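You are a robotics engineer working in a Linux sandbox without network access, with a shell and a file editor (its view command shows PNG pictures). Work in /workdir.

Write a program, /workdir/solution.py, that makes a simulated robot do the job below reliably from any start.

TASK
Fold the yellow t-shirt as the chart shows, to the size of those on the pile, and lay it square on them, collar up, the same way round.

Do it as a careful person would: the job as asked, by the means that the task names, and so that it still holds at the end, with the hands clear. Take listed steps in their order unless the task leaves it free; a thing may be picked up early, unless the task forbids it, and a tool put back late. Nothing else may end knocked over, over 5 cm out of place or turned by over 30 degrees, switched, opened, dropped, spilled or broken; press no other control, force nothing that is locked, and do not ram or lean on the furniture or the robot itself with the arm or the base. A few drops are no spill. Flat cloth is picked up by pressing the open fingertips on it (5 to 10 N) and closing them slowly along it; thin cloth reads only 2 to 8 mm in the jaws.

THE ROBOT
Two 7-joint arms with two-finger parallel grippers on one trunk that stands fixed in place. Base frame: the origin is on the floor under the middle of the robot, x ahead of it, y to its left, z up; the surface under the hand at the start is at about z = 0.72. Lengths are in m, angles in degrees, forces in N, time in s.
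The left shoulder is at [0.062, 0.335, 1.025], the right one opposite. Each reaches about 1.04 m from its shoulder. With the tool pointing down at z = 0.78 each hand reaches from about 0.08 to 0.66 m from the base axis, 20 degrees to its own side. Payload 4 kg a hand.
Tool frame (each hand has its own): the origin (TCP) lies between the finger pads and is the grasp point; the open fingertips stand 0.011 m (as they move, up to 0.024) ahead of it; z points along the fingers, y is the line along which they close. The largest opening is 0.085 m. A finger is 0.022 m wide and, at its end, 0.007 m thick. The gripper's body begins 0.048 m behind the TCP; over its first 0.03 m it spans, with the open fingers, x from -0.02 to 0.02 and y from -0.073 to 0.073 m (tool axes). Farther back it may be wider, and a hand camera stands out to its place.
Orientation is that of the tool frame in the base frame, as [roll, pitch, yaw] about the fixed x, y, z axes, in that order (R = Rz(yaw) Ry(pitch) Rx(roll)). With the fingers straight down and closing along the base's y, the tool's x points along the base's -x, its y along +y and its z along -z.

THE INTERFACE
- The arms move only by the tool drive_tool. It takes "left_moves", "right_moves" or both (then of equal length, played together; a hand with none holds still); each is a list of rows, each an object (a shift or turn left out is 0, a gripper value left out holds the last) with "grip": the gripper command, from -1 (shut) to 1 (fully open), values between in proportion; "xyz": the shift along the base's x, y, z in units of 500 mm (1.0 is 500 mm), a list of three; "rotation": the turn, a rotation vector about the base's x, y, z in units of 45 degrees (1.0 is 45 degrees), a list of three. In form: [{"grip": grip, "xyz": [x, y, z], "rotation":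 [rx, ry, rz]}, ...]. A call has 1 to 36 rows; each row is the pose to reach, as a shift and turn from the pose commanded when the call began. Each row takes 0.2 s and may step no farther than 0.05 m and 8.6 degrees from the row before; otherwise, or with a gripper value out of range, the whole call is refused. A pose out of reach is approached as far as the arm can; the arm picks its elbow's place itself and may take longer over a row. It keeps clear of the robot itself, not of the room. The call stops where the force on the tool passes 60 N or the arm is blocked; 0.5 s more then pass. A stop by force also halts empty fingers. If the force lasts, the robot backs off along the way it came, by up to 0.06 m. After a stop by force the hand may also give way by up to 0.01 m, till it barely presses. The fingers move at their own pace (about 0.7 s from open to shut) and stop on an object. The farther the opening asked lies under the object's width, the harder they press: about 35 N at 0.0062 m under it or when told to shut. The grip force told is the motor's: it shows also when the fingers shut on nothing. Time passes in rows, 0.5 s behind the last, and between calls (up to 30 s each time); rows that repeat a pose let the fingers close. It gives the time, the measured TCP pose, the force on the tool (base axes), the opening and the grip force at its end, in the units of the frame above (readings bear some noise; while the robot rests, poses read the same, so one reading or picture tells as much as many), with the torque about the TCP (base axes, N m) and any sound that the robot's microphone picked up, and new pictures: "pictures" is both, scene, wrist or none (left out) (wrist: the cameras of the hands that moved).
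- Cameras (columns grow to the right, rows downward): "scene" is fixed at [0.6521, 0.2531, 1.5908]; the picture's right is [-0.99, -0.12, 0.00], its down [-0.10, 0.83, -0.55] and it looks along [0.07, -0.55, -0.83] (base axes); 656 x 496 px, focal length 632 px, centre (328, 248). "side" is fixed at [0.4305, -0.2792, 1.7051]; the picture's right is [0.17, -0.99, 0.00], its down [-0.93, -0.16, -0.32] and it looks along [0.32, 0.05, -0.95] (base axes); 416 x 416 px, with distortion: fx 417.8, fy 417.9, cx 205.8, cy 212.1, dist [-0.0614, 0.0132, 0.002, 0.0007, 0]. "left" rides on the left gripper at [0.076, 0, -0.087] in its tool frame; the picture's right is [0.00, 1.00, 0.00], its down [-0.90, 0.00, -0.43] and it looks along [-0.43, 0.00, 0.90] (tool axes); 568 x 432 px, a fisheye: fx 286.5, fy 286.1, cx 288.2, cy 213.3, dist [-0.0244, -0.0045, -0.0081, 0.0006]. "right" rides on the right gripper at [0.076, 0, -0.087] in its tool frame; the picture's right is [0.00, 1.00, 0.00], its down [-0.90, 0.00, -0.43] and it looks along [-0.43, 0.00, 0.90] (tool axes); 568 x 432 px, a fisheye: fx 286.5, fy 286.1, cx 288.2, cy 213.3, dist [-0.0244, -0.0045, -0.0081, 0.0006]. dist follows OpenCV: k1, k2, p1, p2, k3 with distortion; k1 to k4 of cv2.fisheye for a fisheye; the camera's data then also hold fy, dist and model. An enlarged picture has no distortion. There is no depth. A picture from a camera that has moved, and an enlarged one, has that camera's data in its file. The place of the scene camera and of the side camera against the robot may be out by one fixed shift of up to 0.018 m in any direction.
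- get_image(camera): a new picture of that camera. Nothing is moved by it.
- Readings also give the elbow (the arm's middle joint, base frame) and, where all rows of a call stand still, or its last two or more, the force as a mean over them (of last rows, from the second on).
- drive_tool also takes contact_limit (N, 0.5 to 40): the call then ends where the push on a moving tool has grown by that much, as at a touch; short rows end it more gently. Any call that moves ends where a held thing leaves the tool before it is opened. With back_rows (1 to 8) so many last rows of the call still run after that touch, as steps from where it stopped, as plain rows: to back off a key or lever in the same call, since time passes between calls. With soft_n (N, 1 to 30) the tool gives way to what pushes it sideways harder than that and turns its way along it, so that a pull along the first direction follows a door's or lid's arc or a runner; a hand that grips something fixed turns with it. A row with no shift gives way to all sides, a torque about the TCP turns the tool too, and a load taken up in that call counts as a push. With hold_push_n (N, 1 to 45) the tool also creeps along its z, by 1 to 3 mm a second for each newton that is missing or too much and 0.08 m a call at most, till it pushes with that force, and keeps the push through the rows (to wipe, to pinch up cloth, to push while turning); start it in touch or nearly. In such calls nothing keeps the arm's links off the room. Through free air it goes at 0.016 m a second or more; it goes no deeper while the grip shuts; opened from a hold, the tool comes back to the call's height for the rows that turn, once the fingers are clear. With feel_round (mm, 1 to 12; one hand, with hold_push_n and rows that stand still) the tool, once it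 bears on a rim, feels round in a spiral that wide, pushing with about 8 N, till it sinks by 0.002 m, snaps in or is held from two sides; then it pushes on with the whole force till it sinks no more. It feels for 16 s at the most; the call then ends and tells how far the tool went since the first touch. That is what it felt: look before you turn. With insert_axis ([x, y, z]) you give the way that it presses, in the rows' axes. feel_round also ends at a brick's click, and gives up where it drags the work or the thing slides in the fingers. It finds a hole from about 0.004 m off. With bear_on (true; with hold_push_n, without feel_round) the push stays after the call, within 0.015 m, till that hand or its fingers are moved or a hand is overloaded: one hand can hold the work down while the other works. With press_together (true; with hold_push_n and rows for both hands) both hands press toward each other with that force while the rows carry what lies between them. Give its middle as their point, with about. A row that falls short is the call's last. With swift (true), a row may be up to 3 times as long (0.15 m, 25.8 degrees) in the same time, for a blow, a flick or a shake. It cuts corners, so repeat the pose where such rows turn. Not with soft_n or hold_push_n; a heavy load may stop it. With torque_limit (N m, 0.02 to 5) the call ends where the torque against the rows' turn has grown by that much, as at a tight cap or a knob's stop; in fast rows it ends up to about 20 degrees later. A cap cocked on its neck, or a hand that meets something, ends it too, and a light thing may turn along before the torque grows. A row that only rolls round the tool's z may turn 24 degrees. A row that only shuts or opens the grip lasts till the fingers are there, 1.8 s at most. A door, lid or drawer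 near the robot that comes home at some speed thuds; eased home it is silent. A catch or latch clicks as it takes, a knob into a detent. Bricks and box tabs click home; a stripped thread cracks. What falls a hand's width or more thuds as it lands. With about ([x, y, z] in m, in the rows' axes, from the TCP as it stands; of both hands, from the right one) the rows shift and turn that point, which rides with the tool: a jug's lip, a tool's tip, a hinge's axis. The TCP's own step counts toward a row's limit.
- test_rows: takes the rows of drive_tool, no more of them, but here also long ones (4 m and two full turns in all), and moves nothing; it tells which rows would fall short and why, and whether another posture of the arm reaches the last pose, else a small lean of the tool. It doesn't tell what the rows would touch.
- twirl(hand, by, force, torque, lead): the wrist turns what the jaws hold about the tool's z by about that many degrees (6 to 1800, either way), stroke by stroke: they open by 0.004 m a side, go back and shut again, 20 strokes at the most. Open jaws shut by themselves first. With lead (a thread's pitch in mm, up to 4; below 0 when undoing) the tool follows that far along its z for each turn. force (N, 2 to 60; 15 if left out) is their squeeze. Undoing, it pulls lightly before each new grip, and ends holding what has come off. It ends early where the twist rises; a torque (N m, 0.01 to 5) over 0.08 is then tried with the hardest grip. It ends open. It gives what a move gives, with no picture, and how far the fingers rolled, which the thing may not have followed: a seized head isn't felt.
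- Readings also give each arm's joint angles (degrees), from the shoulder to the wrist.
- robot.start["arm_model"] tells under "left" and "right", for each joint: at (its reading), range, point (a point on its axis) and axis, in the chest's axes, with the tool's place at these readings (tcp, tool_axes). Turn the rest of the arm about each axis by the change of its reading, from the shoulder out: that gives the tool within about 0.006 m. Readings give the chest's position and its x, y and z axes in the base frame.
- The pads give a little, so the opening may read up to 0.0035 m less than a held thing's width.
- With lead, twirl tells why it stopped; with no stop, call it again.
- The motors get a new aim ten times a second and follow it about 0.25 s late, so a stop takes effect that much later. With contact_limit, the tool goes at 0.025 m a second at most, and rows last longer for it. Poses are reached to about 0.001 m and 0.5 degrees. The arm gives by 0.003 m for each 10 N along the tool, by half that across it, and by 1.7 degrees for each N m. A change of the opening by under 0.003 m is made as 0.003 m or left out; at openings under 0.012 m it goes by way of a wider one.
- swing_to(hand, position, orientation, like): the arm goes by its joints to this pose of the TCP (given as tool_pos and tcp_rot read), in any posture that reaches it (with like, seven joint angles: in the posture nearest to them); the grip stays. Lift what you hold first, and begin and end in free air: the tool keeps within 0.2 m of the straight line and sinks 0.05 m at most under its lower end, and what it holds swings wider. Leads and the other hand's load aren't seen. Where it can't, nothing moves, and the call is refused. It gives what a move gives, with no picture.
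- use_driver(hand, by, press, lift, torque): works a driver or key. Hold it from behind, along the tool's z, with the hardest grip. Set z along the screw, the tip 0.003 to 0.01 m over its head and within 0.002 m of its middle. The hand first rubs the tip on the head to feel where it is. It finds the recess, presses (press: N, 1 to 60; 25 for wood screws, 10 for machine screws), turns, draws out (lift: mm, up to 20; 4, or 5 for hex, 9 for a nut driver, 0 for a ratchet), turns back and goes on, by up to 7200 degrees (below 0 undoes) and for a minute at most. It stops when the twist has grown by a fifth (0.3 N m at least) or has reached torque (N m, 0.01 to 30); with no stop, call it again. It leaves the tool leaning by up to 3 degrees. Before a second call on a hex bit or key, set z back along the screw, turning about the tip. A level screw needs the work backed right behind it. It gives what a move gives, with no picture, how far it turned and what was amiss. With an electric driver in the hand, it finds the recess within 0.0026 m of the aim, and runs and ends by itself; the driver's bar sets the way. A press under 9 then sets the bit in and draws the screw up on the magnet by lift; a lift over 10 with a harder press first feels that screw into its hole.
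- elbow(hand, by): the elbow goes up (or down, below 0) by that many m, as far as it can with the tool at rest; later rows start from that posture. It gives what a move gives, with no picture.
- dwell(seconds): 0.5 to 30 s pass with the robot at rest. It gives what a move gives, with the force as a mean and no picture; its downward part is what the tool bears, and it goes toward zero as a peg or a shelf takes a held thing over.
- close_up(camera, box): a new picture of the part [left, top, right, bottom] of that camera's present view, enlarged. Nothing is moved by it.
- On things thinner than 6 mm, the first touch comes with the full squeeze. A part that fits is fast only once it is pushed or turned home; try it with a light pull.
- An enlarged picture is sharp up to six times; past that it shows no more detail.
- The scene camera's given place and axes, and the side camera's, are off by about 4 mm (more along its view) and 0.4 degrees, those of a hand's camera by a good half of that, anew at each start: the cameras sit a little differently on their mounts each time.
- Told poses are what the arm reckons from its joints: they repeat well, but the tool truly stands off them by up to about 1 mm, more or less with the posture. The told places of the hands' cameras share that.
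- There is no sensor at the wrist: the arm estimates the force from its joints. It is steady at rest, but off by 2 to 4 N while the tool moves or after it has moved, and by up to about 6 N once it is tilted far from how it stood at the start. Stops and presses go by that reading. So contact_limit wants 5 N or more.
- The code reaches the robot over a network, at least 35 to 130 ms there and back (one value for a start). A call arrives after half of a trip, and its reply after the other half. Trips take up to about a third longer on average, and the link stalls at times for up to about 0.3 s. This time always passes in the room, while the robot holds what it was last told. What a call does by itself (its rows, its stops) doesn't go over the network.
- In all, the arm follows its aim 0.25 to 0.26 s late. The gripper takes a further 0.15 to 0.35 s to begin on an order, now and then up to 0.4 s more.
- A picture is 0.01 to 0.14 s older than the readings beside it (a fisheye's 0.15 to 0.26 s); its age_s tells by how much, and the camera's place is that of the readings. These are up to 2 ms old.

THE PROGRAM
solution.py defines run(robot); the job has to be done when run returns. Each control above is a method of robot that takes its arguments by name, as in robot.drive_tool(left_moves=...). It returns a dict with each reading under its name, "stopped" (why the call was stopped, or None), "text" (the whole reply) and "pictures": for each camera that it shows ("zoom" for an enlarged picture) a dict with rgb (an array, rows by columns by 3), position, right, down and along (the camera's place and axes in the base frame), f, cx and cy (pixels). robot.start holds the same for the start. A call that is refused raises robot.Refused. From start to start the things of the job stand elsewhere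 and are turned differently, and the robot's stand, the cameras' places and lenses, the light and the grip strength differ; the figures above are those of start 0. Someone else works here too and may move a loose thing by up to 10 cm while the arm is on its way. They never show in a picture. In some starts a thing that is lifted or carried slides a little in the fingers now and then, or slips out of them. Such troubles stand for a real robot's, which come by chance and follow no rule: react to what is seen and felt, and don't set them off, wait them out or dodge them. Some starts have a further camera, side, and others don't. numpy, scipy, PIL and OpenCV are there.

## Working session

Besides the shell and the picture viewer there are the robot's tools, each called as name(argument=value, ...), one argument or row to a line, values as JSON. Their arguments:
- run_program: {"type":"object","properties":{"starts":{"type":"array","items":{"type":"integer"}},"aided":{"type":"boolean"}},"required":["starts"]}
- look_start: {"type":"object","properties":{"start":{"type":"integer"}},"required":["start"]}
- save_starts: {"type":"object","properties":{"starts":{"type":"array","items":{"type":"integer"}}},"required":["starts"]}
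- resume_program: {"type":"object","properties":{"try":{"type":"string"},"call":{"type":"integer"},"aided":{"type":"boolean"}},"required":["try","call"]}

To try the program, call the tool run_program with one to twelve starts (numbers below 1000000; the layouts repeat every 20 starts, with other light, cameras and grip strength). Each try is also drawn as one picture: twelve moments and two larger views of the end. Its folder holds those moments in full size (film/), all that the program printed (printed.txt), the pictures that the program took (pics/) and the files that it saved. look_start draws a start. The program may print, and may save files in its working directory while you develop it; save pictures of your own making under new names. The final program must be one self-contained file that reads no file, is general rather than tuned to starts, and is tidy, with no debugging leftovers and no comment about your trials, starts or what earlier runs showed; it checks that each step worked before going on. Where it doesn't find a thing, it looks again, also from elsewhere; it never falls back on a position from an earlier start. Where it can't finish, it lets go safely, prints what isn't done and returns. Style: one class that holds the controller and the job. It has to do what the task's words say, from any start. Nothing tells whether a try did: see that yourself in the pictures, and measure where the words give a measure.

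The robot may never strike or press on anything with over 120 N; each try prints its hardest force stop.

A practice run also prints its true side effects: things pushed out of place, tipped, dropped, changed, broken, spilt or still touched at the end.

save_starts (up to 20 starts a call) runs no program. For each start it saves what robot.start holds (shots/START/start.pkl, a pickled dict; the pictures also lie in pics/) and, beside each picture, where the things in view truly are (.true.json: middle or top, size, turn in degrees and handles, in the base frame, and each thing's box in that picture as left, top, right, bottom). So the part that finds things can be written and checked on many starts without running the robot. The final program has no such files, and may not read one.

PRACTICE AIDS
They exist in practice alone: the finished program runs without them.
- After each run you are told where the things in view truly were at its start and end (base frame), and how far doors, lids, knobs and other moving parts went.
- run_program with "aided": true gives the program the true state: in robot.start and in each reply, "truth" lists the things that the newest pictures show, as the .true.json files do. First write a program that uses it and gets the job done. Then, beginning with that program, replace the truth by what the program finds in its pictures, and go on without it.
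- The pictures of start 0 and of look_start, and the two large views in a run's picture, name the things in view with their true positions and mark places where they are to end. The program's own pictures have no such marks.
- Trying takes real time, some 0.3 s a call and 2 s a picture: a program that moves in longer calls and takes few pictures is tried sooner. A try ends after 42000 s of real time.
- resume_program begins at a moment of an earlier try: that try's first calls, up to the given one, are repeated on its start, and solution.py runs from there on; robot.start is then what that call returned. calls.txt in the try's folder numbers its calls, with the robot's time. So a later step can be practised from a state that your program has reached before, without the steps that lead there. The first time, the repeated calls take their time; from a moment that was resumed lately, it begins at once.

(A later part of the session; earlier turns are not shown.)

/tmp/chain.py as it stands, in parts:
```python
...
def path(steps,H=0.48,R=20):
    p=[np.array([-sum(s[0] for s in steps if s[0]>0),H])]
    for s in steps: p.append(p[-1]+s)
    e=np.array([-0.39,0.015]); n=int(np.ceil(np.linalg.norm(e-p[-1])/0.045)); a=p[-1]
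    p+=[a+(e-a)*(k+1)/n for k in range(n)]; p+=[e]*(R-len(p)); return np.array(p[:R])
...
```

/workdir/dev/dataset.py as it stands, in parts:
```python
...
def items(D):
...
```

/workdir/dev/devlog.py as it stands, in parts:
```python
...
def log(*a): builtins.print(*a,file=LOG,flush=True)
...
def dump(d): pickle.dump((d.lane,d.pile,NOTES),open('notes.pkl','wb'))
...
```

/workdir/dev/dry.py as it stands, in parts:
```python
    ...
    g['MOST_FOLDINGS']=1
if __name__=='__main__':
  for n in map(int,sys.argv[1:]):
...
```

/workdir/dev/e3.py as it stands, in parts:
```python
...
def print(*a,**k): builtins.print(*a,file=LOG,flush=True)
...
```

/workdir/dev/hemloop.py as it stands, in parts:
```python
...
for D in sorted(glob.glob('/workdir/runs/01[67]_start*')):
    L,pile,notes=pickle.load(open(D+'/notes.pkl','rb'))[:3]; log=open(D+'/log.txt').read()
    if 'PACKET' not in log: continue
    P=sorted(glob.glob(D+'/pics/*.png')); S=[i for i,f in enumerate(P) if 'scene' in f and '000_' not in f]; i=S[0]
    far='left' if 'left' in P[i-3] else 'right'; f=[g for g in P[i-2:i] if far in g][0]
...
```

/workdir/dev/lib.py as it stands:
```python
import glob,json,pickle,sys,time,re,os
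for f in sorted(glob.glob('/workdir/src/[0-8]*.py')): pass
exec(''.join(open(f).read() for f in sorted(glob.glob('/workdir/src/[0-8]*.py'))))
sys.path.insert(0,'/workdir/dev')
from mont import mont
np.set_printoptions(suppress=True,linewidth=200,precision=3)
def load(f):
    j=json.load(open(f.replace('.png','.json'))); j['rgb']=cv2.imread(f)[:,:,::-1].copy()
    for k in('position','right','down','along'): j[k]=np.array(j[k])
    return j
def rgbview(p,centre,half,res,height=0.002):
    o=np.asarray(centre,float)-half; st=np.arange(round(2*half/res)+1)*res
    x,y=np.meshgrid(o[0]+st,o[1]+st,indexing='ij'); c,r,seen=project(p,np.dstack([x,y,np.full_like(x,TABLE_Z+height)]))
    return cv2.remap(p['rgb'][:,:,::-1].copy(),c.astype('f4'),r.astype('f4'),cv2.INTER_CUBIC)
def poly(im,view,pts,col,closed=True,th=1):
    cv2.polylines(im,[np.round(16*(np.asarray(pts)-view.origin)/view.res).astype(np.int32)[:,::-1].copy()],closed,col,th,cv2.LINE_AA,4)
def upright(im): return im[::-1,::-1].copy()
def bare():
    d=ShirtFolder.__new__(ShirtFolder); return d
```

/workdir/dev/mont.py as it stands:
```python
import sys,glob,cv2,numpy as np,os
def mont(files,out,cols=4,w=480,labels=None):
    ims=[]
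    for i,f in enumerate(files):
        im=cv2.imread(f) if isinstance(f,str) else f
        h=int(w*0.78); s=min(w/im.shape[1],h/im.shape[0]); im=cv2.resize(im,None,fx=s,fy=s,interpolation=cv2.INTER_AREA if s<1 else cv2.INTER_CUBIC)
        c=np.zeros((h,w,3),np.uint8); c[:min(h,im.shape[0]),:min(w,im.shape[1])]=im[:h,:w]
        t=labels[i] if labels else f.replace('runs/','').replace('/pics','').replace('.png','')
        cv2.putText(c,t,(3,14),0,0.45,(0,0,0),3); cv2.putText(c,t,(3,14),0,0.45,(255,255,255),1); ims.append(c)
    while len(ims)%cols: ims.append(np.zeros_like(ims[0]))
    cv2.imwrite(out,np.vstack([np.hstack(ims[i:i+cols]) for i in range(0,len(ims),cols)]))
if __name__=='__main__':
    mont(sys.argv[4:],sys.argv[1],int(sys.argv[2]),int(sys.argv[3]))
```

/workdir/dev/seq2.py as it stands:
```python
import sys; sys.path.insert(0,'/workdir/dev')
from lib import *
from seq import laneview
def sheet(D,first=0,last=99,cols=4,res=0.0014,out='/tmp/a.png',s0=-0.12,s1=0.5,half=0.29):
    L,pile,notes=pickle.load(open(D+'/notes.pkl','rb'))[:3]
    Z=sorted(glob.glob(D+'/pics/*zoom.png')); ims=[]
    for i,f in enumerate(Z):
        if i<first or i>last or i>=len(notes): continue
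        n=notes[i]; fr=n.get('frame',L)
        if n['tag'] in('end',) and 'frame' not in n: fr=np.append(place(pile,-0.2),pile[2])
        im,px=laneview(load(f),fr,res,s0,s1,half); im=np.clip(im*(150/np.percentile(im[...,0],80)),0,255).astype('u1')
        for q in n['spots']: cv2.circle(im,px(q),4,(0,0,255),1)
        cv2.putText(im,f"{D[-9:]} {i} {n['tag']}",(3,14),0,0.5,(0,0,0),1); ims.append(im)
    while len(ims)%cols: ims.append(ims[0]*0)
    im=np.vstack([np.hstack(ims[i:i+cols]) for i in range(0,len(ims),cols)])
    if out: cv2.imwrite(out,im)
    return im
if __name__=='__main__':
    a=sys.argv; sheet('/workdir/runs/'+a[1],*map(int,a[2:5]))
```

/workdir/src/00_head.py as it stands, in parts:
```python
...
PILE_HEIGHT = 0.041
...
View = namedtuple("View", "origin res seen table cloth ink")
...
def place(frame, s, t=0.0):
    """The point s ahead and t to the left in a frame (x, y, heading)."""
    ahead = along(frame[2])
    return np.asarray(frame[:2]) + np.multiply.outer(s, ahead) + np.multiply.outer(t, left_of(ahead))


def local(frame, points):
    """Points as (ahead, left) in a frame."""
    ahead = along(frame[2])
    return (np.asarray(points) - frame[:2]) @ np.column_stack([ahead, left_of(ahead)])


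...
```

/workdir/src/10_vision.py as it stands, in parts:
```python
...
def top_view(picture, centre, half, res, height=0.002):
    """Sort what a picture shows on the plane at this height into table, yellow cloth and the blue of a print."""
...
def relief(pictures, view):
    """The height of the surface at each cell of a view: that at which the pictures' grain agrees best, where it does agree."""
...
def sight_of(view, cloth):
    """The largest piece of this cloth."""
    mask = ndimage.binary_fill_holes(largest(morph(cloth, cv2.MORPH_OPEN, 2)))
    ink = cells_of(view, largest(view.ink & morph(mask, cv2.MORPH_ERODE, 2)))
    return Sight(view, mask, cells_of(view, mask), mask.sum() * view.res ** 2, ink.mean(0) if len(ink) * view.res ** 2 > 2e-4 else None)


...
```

View /tmp/a.png

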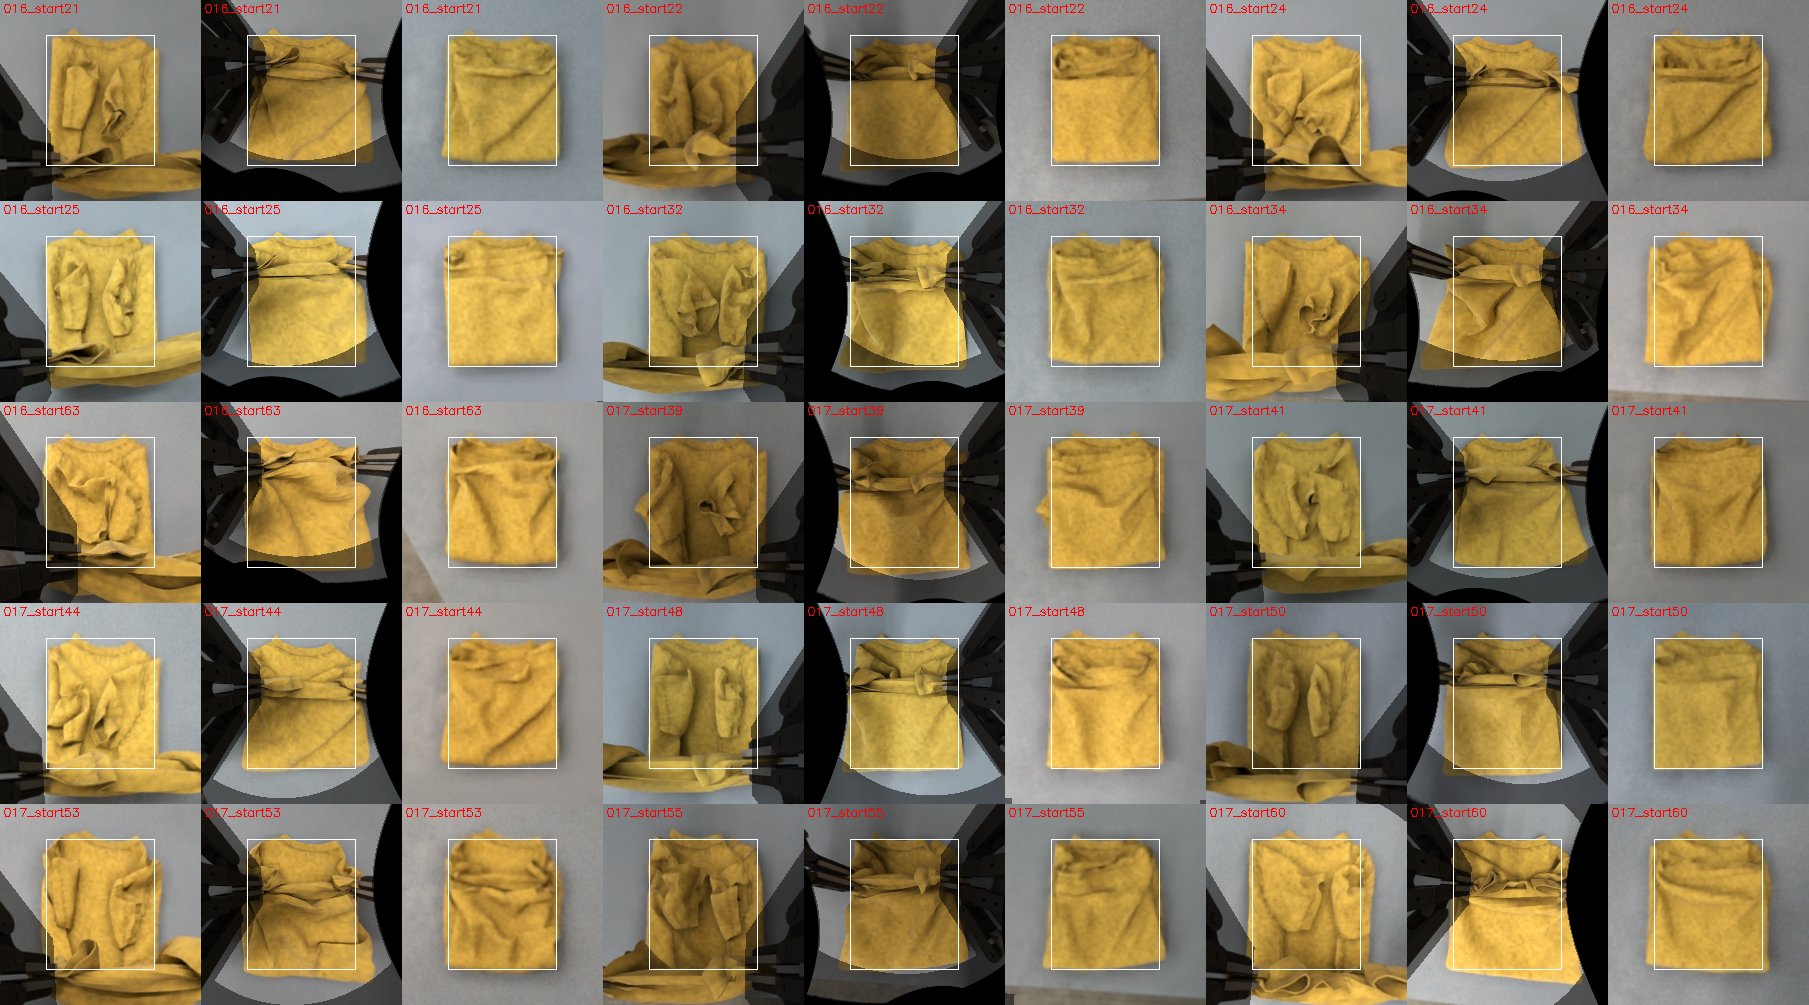

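```bash
cd /workdir; grep -B4 -A8 '!!' runs/017_start48/log.txt | cut -c1-420; echo; grep -E "^(HOLD|FIT|TRUTH|HALF)" runs/017_start41/log.txt | cut -c1-160 | head -20;  grep -E "^(HOLD|FIT|TRUTH|HALF|SETB)" runs/017_start53/log.txt | cut -c1-160 | head -20; python3 dev/seq2.py 017_start41 0 5 6; cp /tmp/a.png /tmp/b.png; python3 dev/seq2.py 017_start53 0 5 6; cp /tmp/a.png /tmp/c.png; python3 dev/seq2.py 017_start48 2 7 6; python3 -c "
import cv2,numpy as np
cv2.imwrite('/tmp/a.png',cv2.resize(np.vstack([cv2.imread('/tmp/%s.png'%k) for k in 'bca']),None,fx=0.7,fy=0.7,interpolation=cv2.INTER_AREA))"
```

```text
 pinch 10r 76s t=97 R(.937,-.059,.730) F(-1,-1,2) w2.4 J(22,78,3,39,22,22,-34) L(.588,-.059,.729) F(1,0,4) w3.6 J(71,61,36,90,4,16,-67)
 fold_side 8r 105s t=99 L(.576,.041,.736) F(0,1,1) w3.6 J(72,59,41,114,4,-12,-66) R(.919,.097,.742) F(-1,1,-1) w2.4 J(40,84,30,41,16,4,-61)
 fold_side 6r 75s t=101 R(.915,.126,.791) F(0,2,-2) w50.0 J(43,81,34,42,14,3,-62) L(.573,.069,.783) F(1,2,0) w50.4 J(70,51,42,118,6,-11,-62)
 look_from 15r 6s t=102 L(.567,.069,.813) F(0,1,0) w50.4 J(71,48,43,118,7,-8,-61) R(.908,.123,.825) F(0,0,-2) w50.0 J(42,78,31,43,15,4,-60)
  !! ['(.582,.093,1.140)', '(.599,-.355,1.040)'] None | left hand out of reach, approached as far as the arm can: row 1 (row 1: the arm would meet the other arm; short by 0.014 m and 0.0 degrees) left joints allow a turn about the tool's z of: [120.0, -90.0] right joints allow a turn about the tool's z of: [120.0, -280.0]
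SETBACK an arm fell short
 let_go 5r 7s t=104 L(.567,.068,.864) F(-1,2,-2) w40.4 J(74,39,46,118,9,0,-58) R(.908,.122,.875) F(-1,1,-2) w40.0 J(42,71,28,48,16,5,-57)
 swing 14s t=108 left True (25,2,5,96,-0,56,0) 
 swing 21s t=112 right True (9,3,-3,96,0,56,0) 
 survey 4r 6s t=114 L(.618,.120,1.097) F(0,3,-1) w85.2 J(18,11,-2,101,1,24,-1) R(.644,-.210,1.097) F(-2,-1,-1) w85.2 J(6,11,-6,101,4,23,-3)
PILE (.697,-.274,-19.628) EDGE (.484,-.048,-.043) LANE (.545,.110,4.000) (.075,.112,.129,.045,.062) SHIRT (.767,.141)
 look_from 6r 11s t=118 L(.618,.130,1.050) F(-0,2,1) w85.2 J(30,25,8,76,8,60,-30) R(.599,-.317,1.041) F(0,0,1) w85.2 J(-0,25,-2,75,1,71,-0)
TRUTH heap open 0.69 top 0.752 own ['(.014,-.063)', '(.007,.111)', '(.370,.158)', '(.363,-.066)'] neck (.429,-.021)

TRUTH heap open 0.24 top 0.793 own ['(.022,.041)', '(.059,.097)', '(.082,.133)', '(-.015,-.032)'] neck (.123,.111)
HOLD H lay 0 misses 0 match 0.28 area 0.034
HALF 0.114 -> 0.131
TRUTH H open 0.68 top 0.764 own ['(.239,-.154)', '(.344,.005)', '(.181,.131)', '(.043,-.138)'] neck (.065,.093)
HOLD T lay 1 misses 0 match 0.35 area 0.101
HALF 0.173 -> 0.190
TRUTH T open 0.66 top 0.773 own ['(.176,-.160)', '(.173,.105)', '(.390,.182)', '(.424,-.202)'] neck (.352,.030)
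HOLD F lay 2 misses 0 match 0.53 area 0.101
HALF 0.127 -> 0.138
TRUTH F open 0.85 top 0.758 own ['(.030,-.151)', '(.024,.089)', '(.331,.186)', '(.319,-.160)'] neck (.427,-.023)
FIT False (-.006,.001) -3 err 0.0119 hem 0.030
HOLD T lay 3 misses 0 match 0.57 area 0.128
HALF 0.181 -> 0.208
TRUTH T open 0.87 top 0.753 own ['(.058,-.181)', '(.130,.118)', '(.455,.112)', '(.393,-.242)'] neck (.485,-.102)
FIT False (.045,-.008) -11 err 0.0077 hem 0.042
HOLD F lay 4 misses 0 match 0.74 area 0.127
HALF 0.141 -> 0.151
TRUTH F open 0.93 top 0.744 own ['(.017,-.169)', '(.027,.131)', '(.338,.196)', '(.355,-.170)'] neck (.442,-.026)
FIT True (.015,-.013) 1 err 0.0055 hem 0.006
TRUTH side open 0.74 top 0.751 own ['(.047,-.170)', '(.027,.131)', '(.338,.196)', '(.365,-.060)'] neck (.443,-.026)
TRUTH heap open 0.24 top 0.793 own ['(.105,.017)', '(.135,.076)', '(.154,.114)', '(.075,-.059)'] neck (.198,.097)
HOLD H lay 0 misses 0 match 0.28 area 0.034
HALF 0.114 -> 0.123
TRUTH H open 0.65 top 0.755 own ['(.260,-.158)', '(.353,.046)', '(.140,.152)', '(.060,-.134)'] neck (.057,.112)
FIT False (-.060,.013) -0 err 0.0145 hem 0.082
HOLD T lay 1 misses 0 match 0.35 area 0.097
HALF 0.142 -> 0.159
TRUTH T open 0.63 top 0.764 own ['(.215,-.171)', '(.129,.086)', '(.335,.154)', '(.441,-.168)'] neck (.344,.064)
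HOLD N lay 2 misses 0 match 0.48 area 0.096
SETBACK the fingers have missed the cloth
TRUTH let_go open 0.63 top 0.756 own ['(.219,-.176)', '(.132,.088)', '(.337,.153)', '(.441,-.166)'] neck (.348,.065)
HOLD F lay 3 misses 1 match 0.49 area 0.094
HALF 0.115 -> 0.123
TRUTH F open 0.83 top 0.766 own ['(.040,-.142)', '(-.001,.126)', '(.350,.169)', '(.317,-.149)'] neck (.418,-.003)
FIT True (-.016,-.009) 3 err 0.0089 hem 0.021
TRUTH side open 0.71 top 0.766 own ['(.042,-.143)', '(-.001,.126)', '(.350,.169)', '(.315,-.037)'] neck (.418,-.002)
TRUTH side open 0.69 top 0.766 own ['(.033,-.108)', '(-.000,.125)', '(.350,.169)', '(.315,-.036)'] neck (.418,-.002)
TRUTH side open 0.67 top 0.766 own ['(.026,-.086)', '(-.001,.124)', '(.350,.169)', '(.310,-.032)'] neck (.418,-.002)
TRUTH side open 0.53 top 0.759 own ['(.027,-.087)', '(.017,.000)', '(.362,.088)', '(.310,-.032)'] neck (.418,-.002)
TRUTH hem open 0.3 top 0.772 own ['(.190,-.078)', '(.198,.033)', '(.193,.062)', '(.136,-.058)'] neck (.250,-.028)
```

View /tmp/a.png

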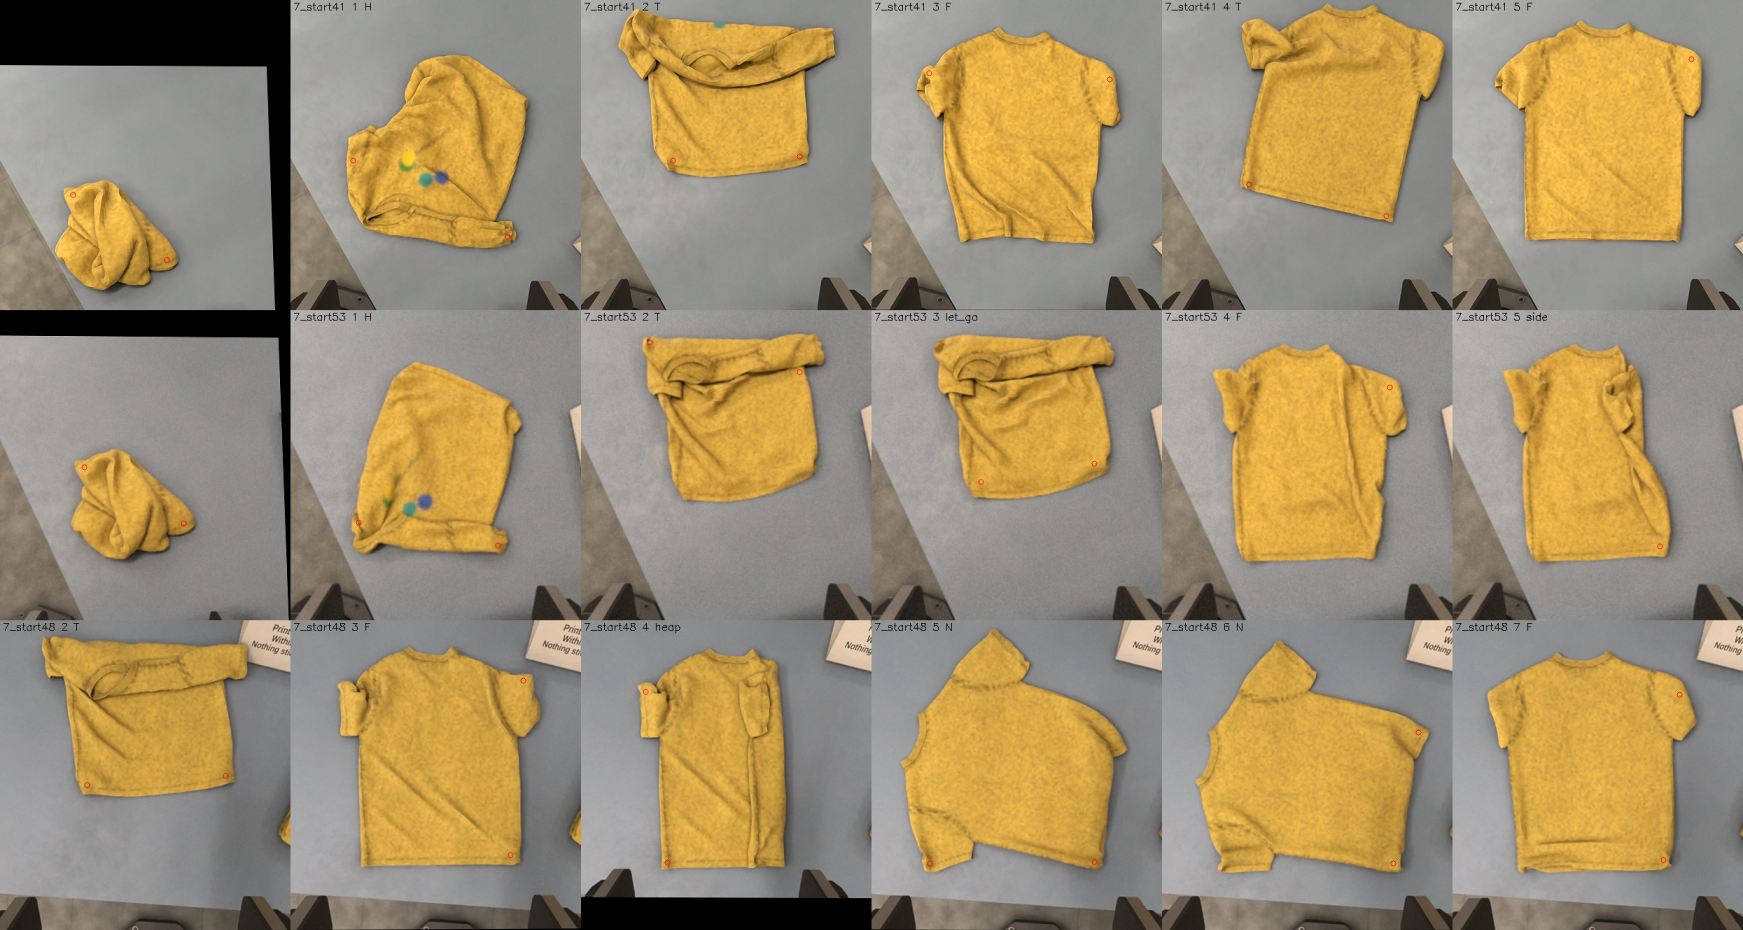

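```bash
cd /workdir; for f in runs/01[4567]_*/log.txt; do echo -n "${f:5:11} "; grep -B1 -m1 "^FIT True" $f | tr '\n' ' ' | sed 's/own.*neck//' | cut -c1-120 | tr '\n' ' '; grep -m1 "^TRUTH hem" $f | cut -d' ' -f3-6 | tr '\n' ' '; grep -m1 ^STRIP $f | cut -d' ' -f3-; echo; done | grep -v '^$'; grep -h "^FIT False" runs/01[4567]_*/log.txt | awk '$6<0.012' | head -30
```

```text
014_start23 TRUTH T open 0.92 top 0.756  (.471,.030) FIT True (.036,-.013) 5 err 0.0069 hem 0.030  open 0.29 top 0.766 10 (.421,.190)
014_start26 TRUTH F open 0.89 top 0.751  (.422,.014) FIT True (-.011,-.010) 4 err 0.0076 hem 0.016  open 0.25 top 0.765 5 (.424,.172)
014_start28 TRUTH G open 0.91 top 0.751  (.434,.010) FIT True (.001,.002) 2 err 0.0058 hem 0.004  open 0.24 top 0.76 3 (.431,.163)
014_start29 TRUTH F open 0.87 top 0.752  (.395,.059) FIT True (-.030,-.020) 9 err 0.0086 hem 0.032  open 0.44 top 0.762 4 (.380,.177)
014_start31 TRUTH F open 0.93 top 0.743  (.434,.012) FIT True (-.000,.004) 2 err 0.0046 hem 0.008  open 0.27 top 0.766 3 (.421,.189)
014_start35 TRUTH F open 0.88 top 0.752  (.397,.013) FIT True (-.019,.019) -5 err 0.0085 hem 0.019  open 0.25 top 0.772 -2 (.411,.163)
014_start36 TRUTH F open 0.88 top 0.751  (.417,.026) FIT True (-.016,-.021) 6 err 0.0074 hem 0.019  10 (.419,.174)
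014_start37 
015_start33 TRUTH F open 0.9 top 0.752  (.432,.036) FIT True (-.001,.001) 3 err 0.0076 hem 0.018  open 0.26 top 0.763 (.415,.177) over (1,4,11,8)
015_start40 TRUTH F open 0.87 top 0.755  (.424,-.001) FIT True (-.007,.001) 0 err 0.0072 hem 0.020  open 0.27 top 0.76 (.415,.199) over (2,8,14,5)
015_start43 TRUTH F open 0.89 top 0.747  (.413,.022) FIT True (-.022,.006) 2 err 0.0069 hem 0.026  
015_start46 TRUTH F open 0.89 top 0.754  (.431,-.007) FIT True (-.004,-.014) 1 err 0.0079 hem 0.018  open 0.27 top 0.761 (.420,.188) over (6,2,14,4)
015_start49 TRUTH F open 0.89 top 0.759  (.417,.031) FIT True (-.023,-.005) 5 err 0.0083 hem 0.023  open 0.27 top 0.762 (.419,.191) over (10,2,13,4)
015_start51 TRUTH F open 0.89 top 0.754  (.433,-.003) FIT True (-.002,-.013) 3 err 0.0044 hem 0.015  open 0.27 top 0.759 (.414,.186) over (8,5,12,3)
015_start56 TRUTH F open 0.91 top 0.748  (.437,.035) FIT True (.005,.010) 3 err 0.0065 hem 0.009  open 0.27 top 0.765 (.425,.184) over (5,1,11,3)
015_start57 TRUTH F open 0.9 top 0.744  (.424,.002) FIT True (-.012,-.018) 2 err 0.0089 hem 0.026  (.410,.183) over (19,5,16,4)
016_start21 TRUTH F open 0.92 top 0.75  (.426,.010) FIT True (-.011,-.019) 3 err 0.0083 hem 0.021  open 0.28 top 0.766 (.412,.190) over (2,5,13,7)
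016_start22 TRUTH F open 0.92 top 0.753  (.435,.011) FIT True (.006,.007) 2 err 0.0071 hem 0.005  open 0.26 top 0.763 (.427,.177) over (2,3,10,2)
016_start24 TRUTH F open 0.91 top 0.75  (.431,-.005) FIT True (-.005,-.025) 3 err 0.0082 hem 0.017  open 0.3 top 0.766 (.417,.203) over (9,6,12,6)
016_start25 TRUTH F open 0.91 top 0.752  (.433,-.011) FIT True (-.002,-.007) 2 err 0.0064 hem 0.012  open 0.29 top 0.762 (.423,.186) over (3,14,11,2)
016_start32 TRUTH F open 0.89 top 0.753  (.435,-.002) FIT True (-.000,-.010) 1 err 0.0076 hem 0.021  open 0.28 top 0.761 (.420,.190) over (5,8,13,3)
016_start34 TRUTH F open 0.89 top 0.751  (.429,.042) FIT True (-.008,.006) 3 err 0.0054 hem 0.018  open 0.3 top 0.768 (.413,.201) over (8,6,10,3)
016_start38 TRUTH F open 0.9 top 0.748  (.434,.004) FIT True (-.001,-.028) 6 err 0.0072 hem 0.018  
016_start63 TRUTH F open 0.9 top 0.754  (.433,.017) FIT True (.005,.011) -0 err 0.0058 hem 0.017  open 0.27 top 0.771 (.412,.183) over (5,10,12,4)
017_start39 TRUTH F open 0.91 top 0.749  (.436,.014) FIT True (.003,.010) 1 err 0.0071 hem 0.014  open 0.3 top 0.763 (.421,.195) over (4,6,11,18)
017_start41 TRUTH F open 0.93 top 0.744  (.442,-.026) FIT True (.015,-.013) 1 err 0.0055 hem 0.006  open 0.28 top 0.765 (.422,.189) over (1,6,12,2)
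017_start44 TRUTH F open 0.9 top 0.752  (.412,.059) FIT True (-.018,-.008) 8 err 0.0060 hem 0.028  open 0.28 top 0.767 (.416,.189) over (9,3,15,5)
017_start48 TRUTH F open 0.9 top 0.752  (.430,-.001) FIT True (.002,-.009) 2 err 0.0079 hem 0.013  open 0.29 top 0.768 (.426,.191) over (2,2,12,3)
017_start50 TRUTH F open 0.93 top 0.748  (.438,.006) FIT True (.003,.009) -1 err 0.0061 hem 0.012  open 0.29 top 0.765 (.419,.183) over (2,1,10,2)
017_start53 TRUTH F open 0.83 top 0.766  (.418,-.003) FIT True (-.016,-.009) 3 err 0.0089 hem 0.021  open 0.3 top 0.772 (.416,.191) over (4,7,13,5)
017_start55 TRUTH F open 0.86 top 0.758  (.409,.050) FIT True (-.022,-.002) 7 err 0.0077 hem 0.025  open 0.28 top 0.771 (.409,.189) over (12,5,10,8)
017_start60 TRUTH F open 0.91 top 0.757  (.429,-.005) FIT True (-.000,-.017) 2 err 0.0058 hem 0.015  open 0.31 top 0.774 (.417,.201) over (5,6,11,3)
FIT False (-.011,-.000) 3 err 0.0100 hem 0.020
FIT False (-.071,.012) -1 err 0.0116 hem 0.068
FIT False (-.026,.021) -6 err 0.0093 hem 0.034
FIT False (.103,-.220) 60 err 0.0114 hem 0.017
FIT False (.025,.006) -7 err 0.0087 hem 0.061
FIT False (-.006,-.011) 4 err 0.0079 hem 0.028
FIT False (.010,-.035) 5 err 0.0103 hem 0.050
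FIT False (-.005,.012) -0 err 0.0069 hem 0.019
FIT False (.029,-.013) 5 err 0.0083 hem 0.043
FIT False (.030,-.004) 0 err 0.0060 hem 0.038
FIT False (-.006,.001) -3 err 0.0119 hem 0.030
FIT False (.045,-.008) -11 err 0.0077 hem 0.042
FIT False (.074,-.175) 37 err 0.0107 hem 0.056
```

```bash
cd /workdir; python3 - <<'E'
import sys; sys.path.insert(0,'dev')
from lib import *
for n in range(20):
    T={}
    for f in glob.glob(f'shots/{n}/pics/*.true.json'):
        j=json.load(open(f)); j=j if isinstance(j,list) else j.get('things',j)
        for t in j: T.setdefault(t['name'],t) if 'folded' not in t['name'] or t['centre'][2]>0.74 else None
    p=[t for k,t in T.items() if 'folded' in k]; c=[t for k,t in T.items() if 'chart' in k]
    if n==0: print(c,p)
    if p and c: fr=np.array([*p[0]['centre'][:2],p[0]['yaw']+90]); print(n,fr,local(fr,c[0]['centre'][:2]),c[0].get('size'),round(c[0]['yaw']+90-fr[2]))
E
```

```text
[] [{'name': 'folded yellow t-shirt', 'centre': [0.693, -0.445, 0.751], 'size': [0.189, 0.229, 0.021], 'yaw': -105.0, 'tilt': 0, 'foot_top_z': [0.741, 0.762], 'box': [243, 199, 340, 280]}]
4 [  0.401  -0.587 -55.   ] [0.333 0.038] [0.42, 0.193, 0.265] 28
17 [  0.499  -0.426 -54.   ] [ 0.378 -0.016] [0.42, 0.193, 0.265] 29
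```

```bash
cd /workdir; cat > dev/stacks.py <<'E'
import sys; sys.path.insert(0,'/workdir/dev')
from lib import *
def stacks(pat='01[6-9]'):
    out=[]
    for D in sorted(glob.glob(f'/workdir/runs/{pat}_start*')):
        notes=pickle.load(open(D+'/notes.pkl','rb'))[2]; P=sorted(glob.glob(D+'/pics/*.png')); Z=[i for i,f in enumerate(P) if 'zoom' in f]
        logs=[l for l in open(D+'/log.txt') if l.startswith('STACK')]
        for k,e in enumerate([i for i,x in enumerate(notes) if x['tag']=='end']):
            fr=notes[e]['frame']; pile=np.append(place(fr,0.2),fr[2]); i=Z[e]; c=f'/tmp/stack_{D[-11:]}_{k}.pkl'.replace('//','/').replace('_/','_')
            if not os.path.exists(c):
                pics=[load(f) for f in P[i-3:i]]; view=top_view(pics[-1],pile[:2],0.2,0.002,PILE_HEIGHT+0.01)
                pickle.dump((tuple(view),relief(pics,view)),open(c,'wb'))
            v,h=pickle.load(open(c,'rb')); view=View(*v); l=logs[k]
            nums=lambda s:np.array([list(map(float,x.split(','))) for x in re.findall(r'\((-?[\d.]+,-?[\d.]+)\)',s)])
            N=nums(l); out.append(dict(name=D.split('/')[-1].replace('_start','_')+':%d'%k,pile=pile,stack=sight_of(view,view.cloth|view.ink),heights=h,centre=N[0],corners=N[1:5],neck=N[5],top=float(re.search(r"top_z': ([\d.]+)",l).group(1)),zoom=P[i],pics=P[i-3:i]))
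    return out
if __name__=='__main__':
    for s in stacks(): print(s['name'],s['top'],local(s['pile'],s['stack'].ink) if s['stack'].ink is not None else None,s['neck'])
E
time python3 dev/stacks.py
```

```text
016_22:0 0.808 [-0.057  0.032] [ 0.089 -0.015]
016_24:0 0.826 [-0.058  0.025] [ 0.051 -0.016]
016_25:0 0.821 [-0.059  0.037] [0.047 0.002]
016_32:0 0.802 [-0.072  0.033] [0.081 0.011]
016_63:0 0.819 [-0.053  0.039] [ 0.085 -0.009]
017_39:0 0.799 [-0.06   0.038] [ 0.095 -0.001]
017_39:1 0.798 [-0.052  0.037] [0.1 0. ]
017_39:2 0.822 [0.037 0.022] [0.134 0.009]
017_39:3 0.809 [0.033 0.027] [0.134 0.009]
017_44:0 0.823 None [-0.031 -0.088]
017_44:1 0.821 None [-0.028 -0.087]
017_44:2 0.838 None [ 0.078 -0.084]
017_50:0 0.798 [-0.058  0.037] [ 0.089 -0.024]
017_50:1 0.799 [-0.029  0.032] [ 0.107 -0.027]
017_50:2 0.809 [0.119 0.025] [ 0.131 -0.018]
017_50:3 0.809 [0.119 0.024] [ 0.131 -0.018]
017_53:0 0.818 [-0.043  0.026] [0.103 0.017]
017_55:0 0.806 [-0.055  0.038] [0.093 0.006]
017_55:1 0.817 [0.056 0.03 ] [0.127 0.009]
017_55:2 0.816 [-0.058  0.023] [ 0.14 -0.  ]
017_55:3 0.816 [-0.058  0.026] [ 0.14 -0.  ]
017_60:0 0.818 [-0.048  0.01 ] [ 0.06  -0.005]
017_60:1 0.824 [-0.056  0.023] [ 0.139 -0.022]
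017_60:2 0.813 [-0.055  0.023] [ 0.143 -0.027]
017_60:3 0.813 [-0.056  0.023] [ 0.143 -0.027]
real	0m6.365s
user	0m6.418s
sys	0m0.140s
```

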